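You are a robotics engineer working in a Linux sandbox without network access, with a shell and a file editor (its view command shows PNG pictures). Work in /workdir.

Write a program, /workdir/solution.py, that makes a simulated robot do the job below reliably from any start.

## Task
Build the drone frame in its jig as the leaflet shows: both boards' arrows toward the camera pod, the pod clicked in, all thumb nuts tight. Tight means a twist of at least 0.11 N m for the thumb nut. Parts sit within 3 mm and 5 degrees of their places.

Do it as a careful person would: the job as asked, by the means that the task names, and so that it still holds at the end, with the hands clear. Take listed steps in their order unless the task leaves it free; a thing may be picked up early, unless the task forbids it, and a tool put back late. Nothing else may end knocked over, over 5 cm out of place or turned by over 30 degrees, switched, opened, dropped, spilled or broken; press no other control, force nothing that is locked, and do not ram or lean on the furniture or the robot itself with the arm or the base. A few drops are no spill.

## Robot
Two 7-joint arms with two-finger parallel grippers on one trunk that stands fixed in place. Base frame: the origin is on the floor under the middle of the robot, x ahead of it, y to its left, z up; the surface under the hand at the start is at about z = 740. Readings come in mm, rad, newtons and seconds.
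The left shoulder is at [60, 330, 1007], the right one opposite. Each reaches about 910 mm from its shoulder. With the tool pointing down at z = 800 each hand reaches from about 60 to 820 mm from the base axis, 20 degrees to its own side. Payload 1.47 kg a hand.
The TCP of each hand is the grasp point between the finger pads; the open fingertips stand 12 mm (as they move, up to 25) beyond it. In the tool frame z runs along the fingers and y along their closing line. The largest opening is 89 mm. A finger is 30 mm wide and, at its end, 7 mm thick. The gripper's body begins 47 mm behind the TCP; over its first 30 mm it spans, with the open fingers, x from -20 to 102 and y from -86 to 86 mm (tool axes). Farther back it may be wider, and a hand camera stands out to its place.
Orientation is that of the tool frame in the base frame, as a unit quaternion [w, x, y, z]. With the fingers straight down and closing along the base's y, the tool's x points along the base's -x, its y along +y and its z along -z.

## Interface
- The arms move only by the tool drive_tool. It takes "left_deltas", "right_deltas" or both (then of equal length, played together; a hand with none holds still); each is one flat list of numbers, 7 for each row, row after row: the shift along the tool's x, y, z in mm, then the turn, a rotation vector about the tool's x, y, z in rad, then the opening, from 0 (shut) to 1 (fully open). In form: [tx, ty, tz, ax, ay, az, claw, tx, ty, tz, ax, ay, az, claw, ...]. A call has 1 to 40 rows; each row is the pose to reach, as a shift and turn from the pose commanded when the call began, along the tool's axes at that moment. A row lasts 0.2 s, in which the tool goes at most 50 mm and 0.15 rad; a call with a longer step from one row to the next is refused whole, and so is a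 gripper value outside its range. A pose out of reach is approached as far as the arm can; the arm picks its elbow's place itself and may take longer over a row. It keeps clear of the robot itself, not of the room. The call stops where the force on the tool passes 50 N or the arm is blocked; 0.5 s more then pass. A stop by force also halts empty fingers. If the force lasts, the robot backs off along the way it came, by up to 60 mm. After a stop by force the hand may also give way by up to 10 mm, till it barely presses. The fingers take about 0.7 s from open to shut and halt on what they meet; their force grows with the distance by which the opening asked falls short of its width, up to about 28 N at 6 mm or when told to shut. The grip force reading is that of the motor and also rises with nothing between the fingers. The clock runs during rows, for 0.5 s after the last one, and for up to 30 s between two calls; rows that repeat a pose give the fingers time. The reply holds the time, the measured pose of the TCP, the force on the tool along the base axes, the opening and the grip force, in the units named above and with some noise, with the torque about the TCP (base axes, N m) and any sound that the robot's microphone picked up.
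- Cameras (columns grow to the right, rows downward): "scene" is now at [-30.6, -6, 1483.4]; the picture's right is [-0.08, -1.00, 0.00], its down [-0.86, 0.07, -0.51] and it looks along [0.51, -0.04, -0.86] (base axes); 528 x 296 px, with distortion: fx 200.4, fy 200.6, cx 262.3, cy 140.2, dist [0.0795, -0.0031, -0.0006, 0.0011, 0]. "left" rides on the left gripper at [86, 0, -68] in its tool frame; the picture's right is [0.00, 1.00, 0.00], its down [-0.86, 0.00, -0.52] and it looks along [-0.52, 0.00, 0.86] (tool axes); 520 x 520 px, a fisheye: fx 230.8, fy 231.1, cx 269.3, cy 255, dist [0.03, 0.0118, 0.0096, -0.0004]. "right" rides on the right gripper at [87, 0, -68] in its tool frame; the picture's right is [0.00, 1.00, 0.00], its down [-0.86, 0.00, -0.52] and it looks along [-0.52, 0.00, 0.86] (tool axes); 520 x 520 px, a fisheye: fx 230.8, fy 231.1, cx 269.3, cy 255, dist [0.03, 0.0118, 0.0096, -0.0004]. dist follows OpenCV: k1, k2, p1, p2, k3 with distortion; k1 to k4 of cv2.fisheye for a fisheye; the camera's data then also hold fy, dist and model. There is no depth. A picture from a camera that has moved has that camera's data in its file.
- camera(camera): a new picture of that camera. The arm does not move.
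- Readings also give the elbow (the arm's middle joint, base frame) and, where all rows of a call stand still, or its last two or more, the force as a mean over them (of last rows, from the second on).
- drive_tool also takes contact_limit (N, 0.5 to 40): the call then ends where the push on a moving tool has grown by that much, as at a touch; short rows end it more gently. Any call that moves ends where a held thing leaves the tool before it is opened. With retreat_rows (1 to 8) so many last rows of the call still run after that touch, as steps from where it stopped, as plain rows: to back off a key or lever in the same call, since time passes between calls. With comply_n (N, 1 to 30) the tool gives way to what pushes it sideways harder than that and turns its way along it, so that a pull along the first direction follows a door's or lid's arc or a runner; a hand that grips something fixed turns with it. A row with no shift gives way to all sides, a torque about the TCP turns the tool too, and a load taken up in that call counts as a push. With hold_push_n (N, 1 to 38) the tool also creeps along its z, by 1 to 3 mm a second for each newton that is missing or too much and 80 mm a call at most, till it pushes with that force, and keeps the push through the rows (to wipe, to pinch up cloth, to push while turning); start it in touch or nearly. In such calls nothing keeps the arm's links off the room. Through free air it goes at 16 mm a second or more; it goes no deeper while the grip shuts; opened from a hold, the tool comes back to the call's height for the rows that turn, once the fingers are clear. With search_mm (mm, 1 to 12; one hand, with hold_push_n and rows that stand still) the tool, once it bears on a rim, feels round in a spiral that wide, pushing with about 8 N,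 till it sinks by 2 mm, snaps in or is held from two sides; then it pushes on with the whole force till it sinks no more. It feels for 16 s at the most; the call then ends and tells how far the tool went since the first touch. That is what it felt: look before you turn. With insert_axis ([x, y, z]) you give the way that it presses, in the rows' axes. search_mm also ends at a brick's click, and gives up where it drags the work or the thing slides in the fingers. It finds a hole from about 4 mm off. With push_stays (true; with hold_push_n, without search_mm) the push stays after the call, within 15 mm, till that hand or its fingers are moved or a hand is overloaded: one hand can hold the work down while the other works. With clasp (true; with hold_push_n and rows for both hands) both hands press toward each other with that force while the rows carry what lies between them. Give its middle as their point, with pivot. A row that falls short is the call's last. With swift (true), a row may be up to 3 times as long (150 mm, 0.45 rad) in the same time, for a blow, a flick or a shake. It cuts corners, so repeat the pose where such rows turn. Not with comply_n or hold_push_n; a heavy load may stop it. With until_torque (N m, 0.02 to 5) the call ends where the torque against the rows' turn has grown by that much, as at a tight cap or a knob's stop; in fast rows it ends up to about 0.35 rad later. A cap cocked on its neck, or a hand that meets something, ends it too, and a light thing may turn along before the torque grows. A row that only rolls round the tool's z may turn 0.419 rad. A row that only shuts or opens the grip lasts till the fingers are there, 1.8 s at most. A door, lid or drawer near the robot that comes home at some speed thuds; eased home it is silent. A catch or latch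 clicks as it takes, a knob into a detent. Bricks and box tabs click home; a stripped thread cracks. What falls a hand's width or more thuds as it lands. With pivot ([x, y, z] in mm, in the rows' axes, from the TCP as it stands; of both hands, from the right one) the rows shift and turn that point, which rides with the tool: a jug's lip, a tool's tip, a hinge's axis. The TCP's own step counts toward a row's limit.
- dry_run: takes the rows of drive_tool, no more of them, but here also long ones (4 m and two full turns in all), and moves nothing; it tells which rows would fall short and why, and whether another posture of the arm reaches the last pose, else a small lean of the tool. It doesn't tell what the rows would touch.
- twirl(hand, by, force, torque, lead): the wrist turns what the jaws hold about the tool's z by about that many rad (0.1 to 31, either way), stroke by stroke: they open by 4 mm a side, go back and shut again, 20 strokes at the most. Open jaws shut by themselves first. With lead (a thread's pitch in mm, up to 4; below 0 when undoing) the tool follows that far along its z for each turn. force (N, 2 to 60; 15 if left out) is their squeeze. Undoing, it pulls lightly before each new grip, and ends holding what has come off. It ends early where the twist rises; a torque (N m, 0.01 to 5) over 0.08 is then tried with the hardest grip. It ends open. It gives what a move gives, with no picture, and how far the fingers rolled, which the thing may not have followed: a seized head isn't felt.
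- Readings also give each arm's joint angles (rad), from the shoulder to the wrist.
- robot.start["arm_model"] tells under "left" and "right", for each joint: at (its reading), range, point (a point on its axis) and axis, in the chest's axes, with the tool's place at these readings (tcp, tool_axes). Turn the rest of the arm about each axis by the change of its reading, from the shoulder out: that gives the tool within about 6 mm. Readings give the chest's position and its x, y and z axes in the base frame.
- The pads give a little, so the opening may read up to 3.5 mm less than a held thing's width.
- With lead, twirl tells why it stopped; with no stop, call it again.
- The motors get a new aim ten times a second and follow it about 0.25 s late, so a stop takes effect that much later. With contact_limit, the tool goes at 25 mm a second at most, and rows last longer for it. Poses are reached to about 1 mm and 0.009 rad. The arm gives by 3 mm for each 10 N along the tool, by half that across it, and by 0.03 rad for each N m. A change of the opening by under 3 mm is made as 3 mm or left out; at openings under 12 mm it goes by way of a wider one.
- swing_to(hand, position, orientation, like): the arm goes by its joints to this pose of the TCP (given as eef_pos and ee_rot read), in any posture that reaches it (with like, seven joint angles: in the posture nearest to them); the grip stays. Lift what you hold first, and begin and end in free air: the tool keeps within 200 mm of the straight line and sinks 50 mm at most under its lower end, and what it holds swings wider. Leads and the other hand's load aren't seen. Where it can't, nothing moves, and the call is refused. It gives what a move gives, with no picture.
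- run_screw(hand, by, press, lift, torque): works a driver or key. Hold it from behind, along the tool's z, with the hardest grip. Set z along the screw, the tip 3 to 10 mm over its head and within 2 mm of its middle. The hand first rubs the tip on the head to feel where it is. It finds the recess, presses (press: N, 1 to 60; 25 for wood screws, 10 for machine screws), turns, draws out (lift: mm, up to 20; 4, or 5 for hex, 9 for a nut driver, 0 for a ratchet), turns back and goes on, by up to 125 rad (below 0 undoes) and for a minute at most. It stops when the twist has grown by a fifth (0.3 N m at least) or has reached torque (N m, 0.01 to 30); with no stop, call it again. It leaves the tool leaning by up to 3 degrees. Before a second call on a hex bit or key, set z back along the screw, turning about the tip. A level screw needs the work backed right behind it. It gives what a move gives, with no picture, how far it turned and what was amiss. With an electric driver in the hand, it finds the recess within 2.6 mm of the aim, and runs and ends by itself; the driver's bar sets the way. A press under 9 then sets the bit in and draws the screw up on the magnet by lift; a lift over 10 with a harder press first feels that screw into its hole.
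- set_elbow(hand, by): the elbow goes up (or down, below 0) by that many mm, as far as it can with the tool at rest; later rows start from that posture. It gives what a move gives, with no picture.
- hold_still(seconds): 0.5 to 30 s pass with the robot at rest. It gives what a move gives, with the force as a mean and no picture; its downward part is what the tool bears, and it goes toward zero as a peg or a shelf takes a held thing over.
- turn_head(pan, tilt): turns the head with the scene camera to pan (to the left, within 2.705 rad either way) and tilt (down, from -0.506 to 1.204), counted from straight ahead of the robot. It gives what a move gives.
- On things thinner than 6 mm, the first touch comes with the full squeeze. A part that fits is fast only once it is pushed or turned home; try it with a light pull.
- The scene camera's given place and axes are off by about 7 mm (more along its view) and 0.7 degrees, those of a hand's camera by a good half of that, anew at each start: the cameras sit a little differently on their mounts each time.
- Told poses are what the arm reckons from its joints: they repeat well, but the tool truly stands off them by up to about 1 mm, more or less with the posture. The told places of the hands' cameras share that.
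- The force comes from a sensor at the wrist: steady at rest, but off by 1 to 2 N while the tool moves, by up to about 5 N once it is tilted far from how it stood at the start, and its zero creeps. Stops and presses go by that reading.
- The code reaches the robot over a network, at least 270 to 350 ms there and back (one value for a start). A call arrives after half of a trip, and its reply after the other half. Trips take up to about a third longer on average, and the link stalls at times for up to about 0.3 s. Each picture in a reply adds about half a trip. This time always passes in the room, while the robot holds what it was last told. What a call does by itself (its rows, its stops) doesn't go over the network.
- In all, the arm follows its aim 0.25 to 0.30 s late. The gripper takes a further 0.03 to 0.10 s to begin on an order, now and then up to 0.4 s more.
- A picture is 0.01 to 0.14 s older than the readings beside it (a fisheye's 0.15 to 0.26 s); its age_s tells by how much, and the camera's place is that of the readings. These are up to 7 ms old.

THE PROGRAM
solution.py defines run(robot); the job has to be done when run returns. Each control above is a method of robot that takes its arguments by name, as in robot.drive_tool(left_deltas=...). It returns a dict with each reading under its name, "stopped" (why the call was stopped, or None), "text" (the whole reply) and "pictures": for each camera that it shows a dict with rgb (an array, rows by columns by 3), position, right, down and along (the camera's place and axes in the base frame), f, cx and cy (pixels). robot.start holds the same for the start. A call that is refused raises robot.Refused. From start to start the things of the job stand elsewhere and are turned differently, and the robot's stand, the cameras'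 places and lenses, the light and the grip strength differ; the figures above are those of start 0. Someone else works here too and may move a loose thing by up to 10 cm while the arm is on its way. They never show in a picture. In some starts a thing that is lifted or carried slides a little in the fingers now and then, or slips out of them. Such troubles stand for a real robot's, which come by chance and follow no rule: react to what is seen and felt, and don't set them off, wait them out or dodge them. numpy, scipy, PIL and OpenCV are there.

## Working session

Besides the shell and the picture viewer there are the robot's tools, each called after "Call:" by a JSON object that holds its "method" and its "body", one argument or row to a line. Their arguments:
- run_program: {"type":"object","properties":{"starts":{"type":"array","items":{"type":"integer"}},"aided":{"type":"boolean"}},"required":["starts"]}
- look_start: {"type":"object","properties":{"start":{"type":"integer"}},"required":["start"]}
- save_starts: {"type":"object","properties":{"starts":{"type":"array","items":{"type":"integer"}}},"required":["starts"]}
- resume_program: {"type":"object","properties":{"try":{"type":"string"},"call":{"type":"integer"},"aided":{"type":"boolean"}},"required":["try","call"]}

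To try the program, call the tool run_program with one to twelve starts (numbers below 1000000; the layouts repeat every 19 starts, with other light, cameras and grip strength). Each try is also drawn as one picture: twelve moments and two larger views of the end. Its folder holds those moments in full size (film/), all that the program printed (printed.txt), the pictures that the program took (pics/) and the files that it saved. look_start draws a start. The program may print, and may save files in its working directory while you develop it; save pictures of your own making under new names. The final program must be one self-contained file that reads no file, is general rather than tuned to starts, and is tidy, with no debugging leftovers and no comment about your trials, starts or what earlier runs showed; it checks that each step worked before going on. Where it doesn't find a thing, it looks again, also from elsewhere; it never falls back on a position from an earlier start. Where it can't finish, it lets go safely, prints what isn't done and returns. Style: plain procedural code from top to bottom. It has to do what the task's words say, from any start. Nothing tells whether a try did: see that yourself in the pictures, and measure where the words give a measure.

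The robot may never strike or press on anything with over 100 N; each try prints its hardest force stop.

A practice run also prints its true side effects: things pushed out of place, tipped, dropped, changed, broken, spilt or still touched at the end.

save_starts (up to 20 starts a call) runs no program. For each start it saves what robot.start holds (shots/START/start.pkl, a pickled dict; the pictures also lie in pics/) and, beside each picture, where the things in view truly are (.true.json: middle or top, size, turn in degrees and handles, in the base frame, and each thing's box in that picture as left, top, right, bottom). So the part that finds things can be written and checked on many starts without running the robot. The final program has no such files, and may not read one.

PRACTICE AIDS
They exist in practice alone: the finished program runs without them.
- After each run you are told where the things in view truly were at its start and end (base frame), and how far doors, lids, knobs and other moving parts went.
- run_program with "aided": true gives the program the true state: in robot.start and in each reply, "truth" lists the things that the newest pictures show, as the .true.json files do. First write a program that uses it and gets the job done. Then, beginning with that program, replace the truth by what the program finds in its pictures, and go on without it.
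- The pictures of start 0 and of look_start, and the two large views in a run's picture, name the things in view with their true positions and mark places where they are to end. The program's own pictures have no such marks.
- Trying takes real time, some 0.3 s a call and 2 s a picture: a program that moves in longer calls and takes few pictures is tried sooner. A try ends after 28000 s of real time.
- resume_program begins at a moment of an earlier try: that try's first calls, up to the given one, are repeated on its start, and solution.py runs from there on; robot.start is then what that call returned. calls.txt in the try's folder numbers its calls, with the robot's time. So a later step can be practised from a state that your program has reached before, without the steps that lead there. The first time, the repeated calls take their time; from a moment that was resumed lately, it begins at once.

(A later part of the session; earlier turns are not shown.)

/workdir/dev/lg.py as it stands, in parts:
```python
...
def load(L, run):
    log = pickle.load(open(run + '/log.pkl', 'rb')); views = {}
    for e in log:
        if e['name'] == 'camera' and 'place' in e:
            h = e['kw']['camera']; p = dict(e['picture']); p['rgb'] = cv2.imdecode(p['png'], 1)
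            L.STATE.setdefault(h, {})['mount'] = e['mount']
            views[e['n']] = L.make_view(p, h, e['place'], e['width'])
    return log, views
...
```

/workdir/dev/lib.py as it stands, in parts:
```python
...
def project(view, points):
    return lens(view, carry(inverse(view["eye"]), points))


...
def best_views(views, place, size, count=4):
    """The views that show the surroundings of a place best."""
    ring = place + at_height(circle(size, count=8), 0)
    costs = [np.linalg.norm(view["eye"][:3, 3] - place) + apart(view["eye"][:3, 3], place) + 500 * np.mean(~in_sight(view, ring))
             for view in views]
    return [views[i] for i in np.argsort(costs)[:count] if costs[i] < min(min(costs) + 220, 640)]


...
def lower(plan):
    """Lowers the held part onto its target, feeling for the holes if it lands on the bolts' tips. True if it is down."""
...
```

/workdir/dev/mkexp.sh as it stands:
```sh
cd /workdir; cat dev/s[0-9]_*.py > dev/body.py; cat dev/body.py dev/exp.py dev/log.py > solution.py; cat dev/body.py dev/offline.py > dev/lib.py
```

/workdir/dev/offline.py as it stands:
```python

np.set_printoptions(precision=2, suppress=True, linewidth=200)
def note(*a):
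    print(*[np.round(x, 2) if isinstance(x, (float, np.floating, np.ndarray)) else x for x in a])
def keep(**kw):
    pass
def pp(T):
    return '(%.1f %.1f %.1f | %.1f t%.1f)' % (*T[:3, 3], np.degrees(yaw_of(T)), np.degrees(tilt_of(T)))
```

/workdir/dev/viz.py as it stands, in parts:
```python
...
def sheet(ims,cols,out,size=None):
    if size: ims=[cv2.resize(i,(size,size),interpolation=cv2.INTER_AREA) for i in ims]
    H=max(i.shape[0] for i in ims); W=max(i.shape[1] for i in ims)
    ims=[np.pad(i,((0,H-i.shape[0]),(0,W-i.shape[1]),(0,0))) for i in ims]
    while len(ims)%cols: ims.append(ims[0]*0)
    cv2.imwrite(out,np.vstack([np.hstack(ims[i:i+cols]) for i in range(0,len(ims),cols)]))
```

```bash
cd /workdir; cat dev/exp.py | head -80; cat dev/t16.py
```

```text
def setup(robot):
    begin(robot)
    STATE["jig"] = find_jig()
    for hand in HANDS[::-1]:
        use(hand)
        views = study_jig(hand)
        STATE["frame"] = STATE["jig"]
        find_frame(views)
        survey(hand, 0)
    return np.random.default_rng(int(abs(robot.start['left_eef_pos'][0] * 10 + robot.start['right_eef_pos'][1] * 7)))


def truths(kind, hand):
    r = STATE['robot'].camera(camera=hand)
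    return [(x['centre'], x['yaw'], x['tilt']) for x in r.get('truth', []) if x.get('name') == kind]


def nearest_truth(kind, hand):
    return min(truths(kind, hand), key=lambda t: apart(t[0], STATE['dropped']), default=None)


def drop(kind, part, rng, tilt):
    saved = GRIPS[kind]
    if kind == 'motor arm' and tilt:
        GRIPS[kind] = [g for g in saved if g['x'] > 100 and abs(np.cos(g['yaw'])) < 0.1 and not g.get('lying')]
    ways = grasps(kind, part, obstacles(part))
    if not ways:
        GRIPS[kind] = saved
        return None
    plan = dict(ways[0], seat=None, loose=part); hand = plan['hand']
    GRIPS[kind] = saved
    use(hand); fly(hand, viewpoint(hand, plan['tool'], 0), OPEN); plan['view'] = look(hand)
    if not take(plan):
        STATE['held'] = None; rise(hand)
        return None
    start = STATE[hand]['aim']
    way = STATE['jig'][:3, 3] - start[:3, 3]; way[2] = 0
    place = start[:3, 3] + way * rng.uniform(0.1, 0.75)
    end = tool_at(place, heading_of(start), tilt * DEG) if tilt else shifted(start, place - start[:3, 3])
    if tilt:
        drive(hand, line(start, end, 45) + [end] * 2)
        go(hand, end, 60, rest=2)
    else:
        path = line(start, end, 45)
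        path += line(end, shifted(end, unit(way) * 90), 45)
        drive(hand, path, [0.0] * (len(path) - 3) + [60.0] * 3)
    STATE['held'] = None; STATE['dropped'] = place; STATE['heard'] = ''
    top = tool_at(place, heading_of(start)); ns = []
    for attempt in (0, 1):
        fly(hand, viewpoint(hand, top, attempt), OPEN); view = look(hand); ns.append(STATE['robot'].n)
    note('DROP', kind, tilt, place, nearest_truth(kind, hand), ns)
    return hand, view


def run(robot):
    rng = setup(robot)
    first = {kind: list(STATE['loose'][kind]) for kind in KIT}
    for kind, tilts in (('spacer', (0, 0, 0, -40)), ('thumb nut', (0, 0, -65, -65)), ('camera pod', (0,)), ('flight controller', (0,)), ('motor arm', (0, 0, -60, -60)), ('middle plate', (0,))):
        for part, tilt in zip(first[kind], tilts):
            drop(kind, part, rng, tilt)
    for hand in HANDS:
        survey(hand, 1)
    keep(what='end', state={k: v for k, v in STATE.items() if k not in ('robot', 'reading', 'held')})
import lib as L, data, viz, cv2, numpy as np, sys, time, pickle
from multiprocessing import Pool
class R: pass
def setup(run):
    lay=data.start_of(run)%19
    r=R(); r.start=pickle.load(open(f'/workdir/shots/{lay}/start.pkl','rb')); L.begin(r)
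    vs=[v for v in data.survey(L,run) if 'orbit' not in v['stack']]; L.STATE['frame']=L.STATE['jig']
    for k in L.KIT: L.update(k,[v for v in vs if v['hand']==('left' if 'arm' in k or 'plate' in k else 'right')])
    return vs
def one(run):
    vs=setup(run); s='L%d %s'%(data.start_of(run)%19,[len(v) for v in L.STATE['loose'].values()]); t0=time.time()
    for k in L.KIT:
        s+=' |'
        while L.missing(k) and L.STATE['loose'][k]:
            t=L.next_task(k)
            if t is None: s+=' NONE'; break
            plan,part,seat=t
            lean=abs(np.degrees(plan['grip']['lean']))
            s+=' %s%s%.0f'%(plan['hand'][0].upper(),('/%.0f:'%lean if lean>1 else ''),plan['cost'])+('*' if plan['seat'] is None else '')+('' if plan['grip']['firm'] else 'm')
            L.STATE['loose'][k]=[p for p in L.STATE['loose'][k] if p is not part]; L.STATE['mounted'].append((k,seat))
    return s+' %.0fs'%(time.time()-t0)
if __name__=='__main__':
    print('\n'.join(Pool(2).map(one,data.RUNS)))
```

```bash
cd /workdir; cp dev/exp.py dev/exp_drop_run.py; : > dev/exp.py; sh dev/mkexp.sh; cp solution.py dev/sol_027pre.py; mkdir -p dev/bak1; cp dev/s[0-9]_*.py dev/bak1/
cat > dev/t46.py <<'E'
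import lib as L, lg, numpy as np, cv2, viz, sys
cases=[('026_start0',(243,246),(598,230,751)),('026_start3',(243,246),(467,121,751)),('026_start0',(129,132),(518,-250,751)),('026_start5',(74,77),(759,-189,745)),('022_start53',(74,74),(701,54,751))]
ims=[]
for run,ns,c in cases:
    log,views=lg.load(L,'/workdir/runs/'+run)
    for n in ns:
        v=views[n]; p=L.project(v,np.array(c,float)); p=np.clip(p,100,420).astype(int)
        im=np.clip(v['rgb'],0,255).astype(np.uint8)[p[1]-100:p[1]+100,p[0]-100:p[0]+100,::-1]
        ims.append(cv2.resize(im,None,fx=2,fy=2,interpolation=cv2.INTER_CUBIC))
viz.sheet(ims,4,'/workdir/tmp/a.png')
E
cd dev; OMP_NUM_THREADS=1 python t46.py; for s in 0 1 3 5; do grep DROP ../runs/026_start$s/notes.txt | cut -c1-170; echo; done
```

```text
[78 142s] DROP spacer 0 [471.74 -45.01 865.  ] ([488.0, -60.0, 764.0] -32.0 0) [74, 77]
[96 166s] DROP spacer 0 [480.01 -91.66 865.  ] ([492.0, -110.0, 764.0] -128.0 0) [92, 95]
[114 191s] DROP spacer 0 [ 535.88 -128.1   865.  ] ([555.0, -152.0, 754.0] -113.0 0) [110, 113]
[133 218s] DROP spacer -40 [ 515.02 -216.79  865.  ] ([518.0, -250.0, 751.0] 6.0 90) [129, 132]
[160 256s] DROP thumb nut 0 [ 422.36 -210.84  865.  ] ([423.0, -231.0, 751.0] 32.0 0) [156, 159]
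[180 287s] DROP thumb nut -65 [ 415.3  -210.59  865.  ] ([423.0, -231.0, 751.0] 32.0 0) [176, 179]
[207 326s] DROP camera pod 0 [ 394.42 -170.11  865.  ] None [203, 206]
[225 351s] DROP flight controller 0 [ 383.92 -119.82  865.  ] ([378.0, -147.0, 750.0] -148.0 20) [221, 224]
[247 383s] DROP motor arm 0 [555.68 179.12 865.  ] ([598.0, 230.0, 751.0] -65.0 92) [243, 246]
[265 407s] DROP motor arm 0 [464.86 135.32 865.  ] ([459.0, 198.0, 772.0] 0.0 0) [261, 264]
[284 436s] DROP motor arm -60 [503.24 177.84 865.  ] ([453.0, 197.0, 772.0] 0.0 0) [280, 283]
[303 465s] DROP motor arm -60 [483.58 245.25 865.  ] ([447.0, 263.0, 772.0] 6.0 0) [299, 302]
[321 491s] DROP middle plate 0 [336.88 177.93 865.  ] ([322.0, 207.0, 755.0] -90.0 0) [317, 320]

[78 149s] DROP spacer 0 [ 607.54 -206.45  865.  ] ([619.0, -226.0, 754.0] 159.0 0) [74, 77]
[96 175s] DROP spacer 0 [ 567.19 -163.11  865.  ] ([581.0, -187.0, 764.0] 75.0 0) [92, 95]
[114 202s] DROP spacer 0 [ 571.76 -216.34  865.  ] ([581.0, -236.0, 754.0] 8.0 0) [110, 113]
[133 229s] DROP spacer -40 [ 557.25 -226.24  865.  ] ([581.0, -236.0, 754.0] 8.0 0) [129, 132]
[151 255s] DROP thumb nut 0 [ 514.55 -197.17  865.  ] ([514.0, -314.0, 751.0] 162.0 0) [147, 150]
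[169 283s] DROP thumb nut 0 [ 525.98 -285.45  865.  ] ([514.0, -314.0, 751.0] 162.0 0) [165, 168]
[194 319s] DROP camera pod 0 [ 536.42 -430.27  865.  ] None [190, 193]
[212 346s] DROP flight controller 0 [ 435.58 -345.05  865.  ] ([427.0, -355.0, 749.0] -95.0 0) [208, 211]
[231 376s] DROP motor arm 0 [599.6  166.12 865.  ] ([556.0, 158.0, 772.0] -5.0 0) [227, 230]
[249 402s] DROP motor arm 0 [568.52  25.73 865.  ] ([537.0, 35.0, 759.0] 8.0 0) [245, 248]
[269 432s] DROP motor arm -60 [553.25   0.31 865.  ] ([537.0, 35.0, 759.0] 8.0 0) [265, 268]
[289 465s] DROP motor arm -60 [558.86 -37.31 865.  ] ([538.0, 32.0, 759.0] 5.0 0) [285, 288]
[307 490s] DROP middle plate 0 [468.85  18.1  865.  ] ([454.0, 44.0, 762.0] -99.0 12) [303, 306]

[78 143s] DROP spacer 0 [ 541.37 -126.17  865.  ] ([559.0, -148.0, 767.0] 71.0 0) [74, 77]
[96 168s] DROP spacer 0 [ 516.36 -129.08  865.  ] ([522.0, -142.0, 764.0] -129.0 0) [92, 95]
[114 192s] DROP spacer 0 [ 559.02 -112.82  865.  ] ([559.0, -148.0, 767.0] 71.0 0) [110, 113]
[134 221s] DROP spacer -40 [ 621.41 -232.49  865.  ] ([559.0, -148.0, 767.0] 71.0 0) [130, 133]
[152 247s] DROP thumb nut 0 [ 442.43 -188.9   865.  ] ([476.0, -233.0, 751.0] -32.0 0) [148, 151]
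[180 291s] DROP thumb nut -65 [ 419.14 -144.8   865.  ] ([476.0, -233.0, 751.0] -32.0 0) [176, 179]
[201 325s] DROP thumb nut -65 [ 450.13 -293.87  865.  ] ([476.0, -233.0, 751.0] -32.0 0) [197, 200]
[219 352s] DROP camera pod 0 [434.41 -92.28 865.  ] ([427.0, -92.0, 772.0] -62.0 6) [215, 218]
[247 394s] DROP motor arm 0 [515.32  69.22 865.  ] ([467.0, 121.0, 751.0] 8.0 125) [243, 246]
[265 418s] DROP motor arm 0 [600.82 147.44 865.  ] ([617.0, 110.0, 759.0] 91.0 0) [261, 264]
[284 448s] DROP motor arm -60 [532.16 195.51 865.  ] ([483.0, 224.0, 772.0] -2.0 0) [280, 283]
[303 476s] DROP motor arm -60 [544.79 211.72 865.  ] ([505.0, 254.0, 772.0] 10.0 0) [299, 302]
[321 503s] DROP middle plate 0 [416.05  65.25 865.  ] ([408.0, 75.0, 760.0] -90.0 8) [317, 320]

[78 146s] DROP spacer 0 [ 721.85 -131.58  865.  ] ([759.0, -189.0, 745.0] -22.0 90) [74, 77]
[96 171s] DROP spacer 0 [ 663.85 -228.92  865.  ] ([681.0, -230.0, 759.0] -74.0 0) [92, 95]
[114 196s] DROP spacer 0 [ 673.11 -128.48  865.  ] ([697.0, -158.0, 764.0] -70.0 0) [110, 113]
[152 252s] DROP thumb nut 0 [ 616.75 -172.17  865.  ] ([570.0, -216.0, 751.0] -136.0 0) [148, 151]
[180 294s] DROP thumb nut -65 [ 562.7  -286.15  865.  ] ([570.0, -216.0, 751.0] -136.0 0) [176, 179]
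[198 320s] DROP camera pod 0 [ 609.3  -282.17  865.  ] None [194, 197]
[216 346s] DROP flight controller 0 [ 563.8  -227.96  865.  ] ([556.0, -259.0, 757.0] -87.0 24) [212, 215]
[235 377s] DROP motor arm 0 [699.87 219.88 865.  ] ([659.0, 201.0, 772.0] -4.0 0) [231, 234]
[261 416s] DROP motor arm -60 [756.68  87.92 865.  ] ([714.0, 99.0, 759.0] 2.0 0) [257, 260]
[280 446s] DROP motor arm -60 [674.16 152.18 865.  ] ([659.0, 201.0, 772.0] -4.0 0) [276, 279]
```

View /workdir/tmp/a.png

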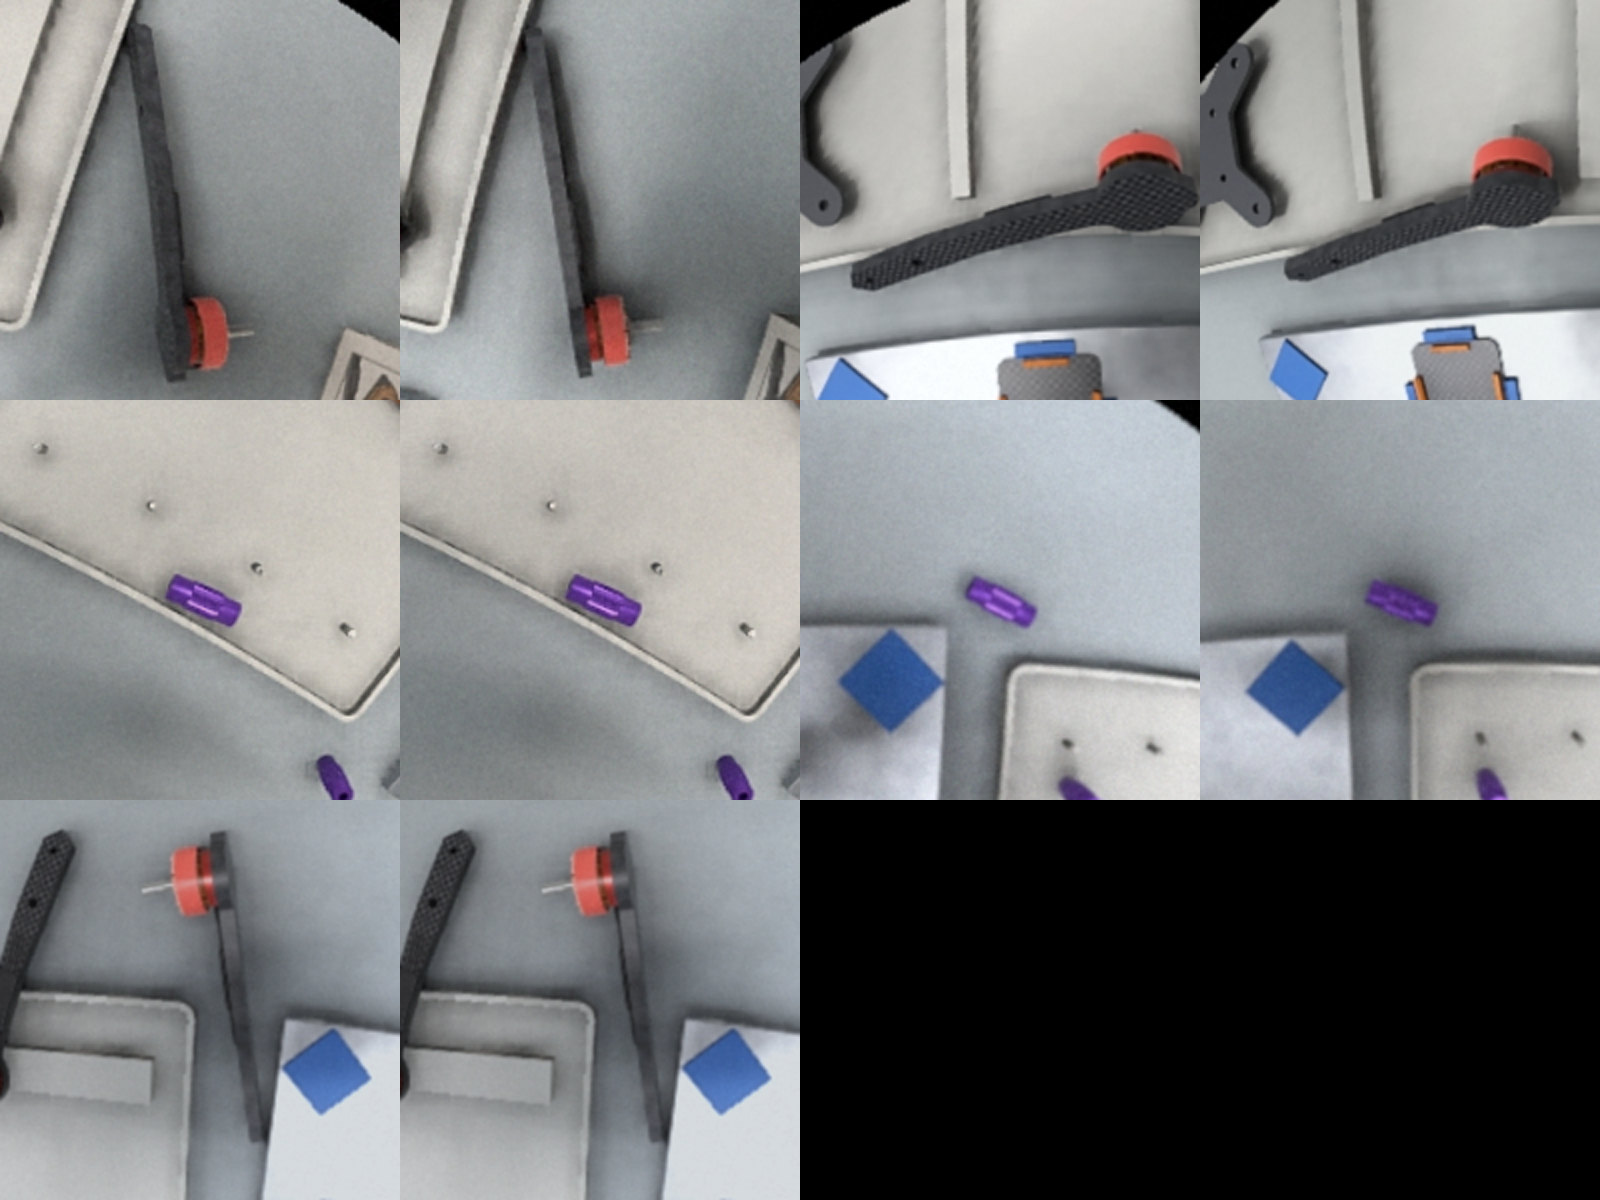

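```bash
cd /workdir; cat > dev/t47.py <<'E'
import lib as L, lg, numpy as np, cv2, viz, sys
ims=[]
for s in (0,1,3,5):
    log,views=lg.load(L,'/workdir/runs/026_start%d'%s)
    last={}
    for e in log:
        if e['name']=='camera':
            for x in e['reply'].get('truth',[]):
                if 'nut' in x['name'].lower() or 'nut' in str(x.get('what','')): last[(x['name'],tuple(np.round(np.array(x['centre'])/4)))]=(e['n'],x)
    names=sorted(set(k[0] for k in last)); print(s,names)
    for k,(n,x) in last.items():
        if n>300 or (s==5 and n>270): print('  ',n,x['name'],x['centre'],x.get('yaw'),x.get('tilt'),x.get('size'))
E
cd dev; OMP_NUM_THREADS=1 python t47.py; ls ../runs/026_start0
```

```text
0 ['thumb nut']
   352 thumb nut [255.0, -242.0, 745.0] -139.0 0 [16.0, 16.0, 10.0]
   352 thumb nut [405.0, -145.0, 745.0] -20.0 0 [16.0, 16.0, 10.0]
   352 thumb nut [451.0, -232.0, 753.0] 60.0 90 [16.0, 16.0, 10.0]
   352 thumb nut [427.0, -234.0, 751.0] 27.0 0 [16.0, 16.0, 10.0]
1 ['thumb nut']
   338 thumb nut [344.0, -487.0, 745.0] -84.0 0 [16.0, 16.0, 10.0]
   338 thumb nut [360.0, -356.0, 745.0] 120.0 0 [16.0, 16.0, 10.0]
   338 thumb nut [775.0, -311.0, 745.0] 61.0 0 [16.0, 16.0, 10.0]
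   338 thumb nut [515.0, -312.0, 751.0] 163.0 0 [16.0, 16.0, 10.0]
3 ['thumb nut']
   352 thumb nut [476.0, -233.0, 751.0] -32.0 0 [16.0, 16.0, 10.0]
   352 thumb nut [400.0, -340.0, 751.0] -92.0 180 [16.0, 16.0, 10.0]
   352 thumb nut [587.0, -187.0, 747.0] 45.0 90 [16.0, 16.0, 10.0]
   352 thumb nut [622.0, -187.0, 745.0] -135.0 0 [16.0, 16.0, 10.0]
5 ['thumb nut']
   319 thumb nut [570.0, -216.0, 751.0] -136.0 0 [16.0, 16.0, 10.0]
   316 thumb nut [705.0, -435.0, 745.0] -68.0 0 [16.0, 16.0, 10.0]
   319 thumb nut [597.0, -98.0, 757.0] 115.0 14 [16.0, 16.0, 10.0]
   319 thumb nut [493.0, -224.0, 753.0] -65.0 90 [16.0, 16.0, 10.0]
calls.txt
film
film.png
log.pkl
notes.txt
pics
printed.txt
solution.py
```

```bash
cd /workdir; cat > dev/t47.py <<'E'
import lib as L, lg, numpy as np, cv2, viz, sys
ims=[]
for s,c in ((0,(451,-232,753)),(3,(587,-187,747)),(5,(493,-224,753)),(3,(400,-340,751)),(5,(597,-98,757))):
    log,views=lg.load(L,'/workdir/runs/026_start%d'%s)
    c=np.array(c,float)
    vs=L.best_views([v for n,v in views.items() if n>(290 if s!=5 else 282)],c,9,4)
    for v in (vs+vs+vs+vs)[:4]:
        p=L.project(v,c); p=np.clip(p,30,490).astype(int)
        im=np.clip(v['rgb'],0,255).astype(np.uint8)[p[1]-30:p[1]+30,p[0]-30:p[0]+30,::-1]
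        ims.append(cv2.resize(im,None,fx=4,fy=4,interpolation=cv2.INTER_CUBIC))
viz.sheet(ims,4,'/workdir/tmp/a.png')
E
cd dev; OMP_NUM_THREADS=1 python t47.py
```

```text
(no output)
```

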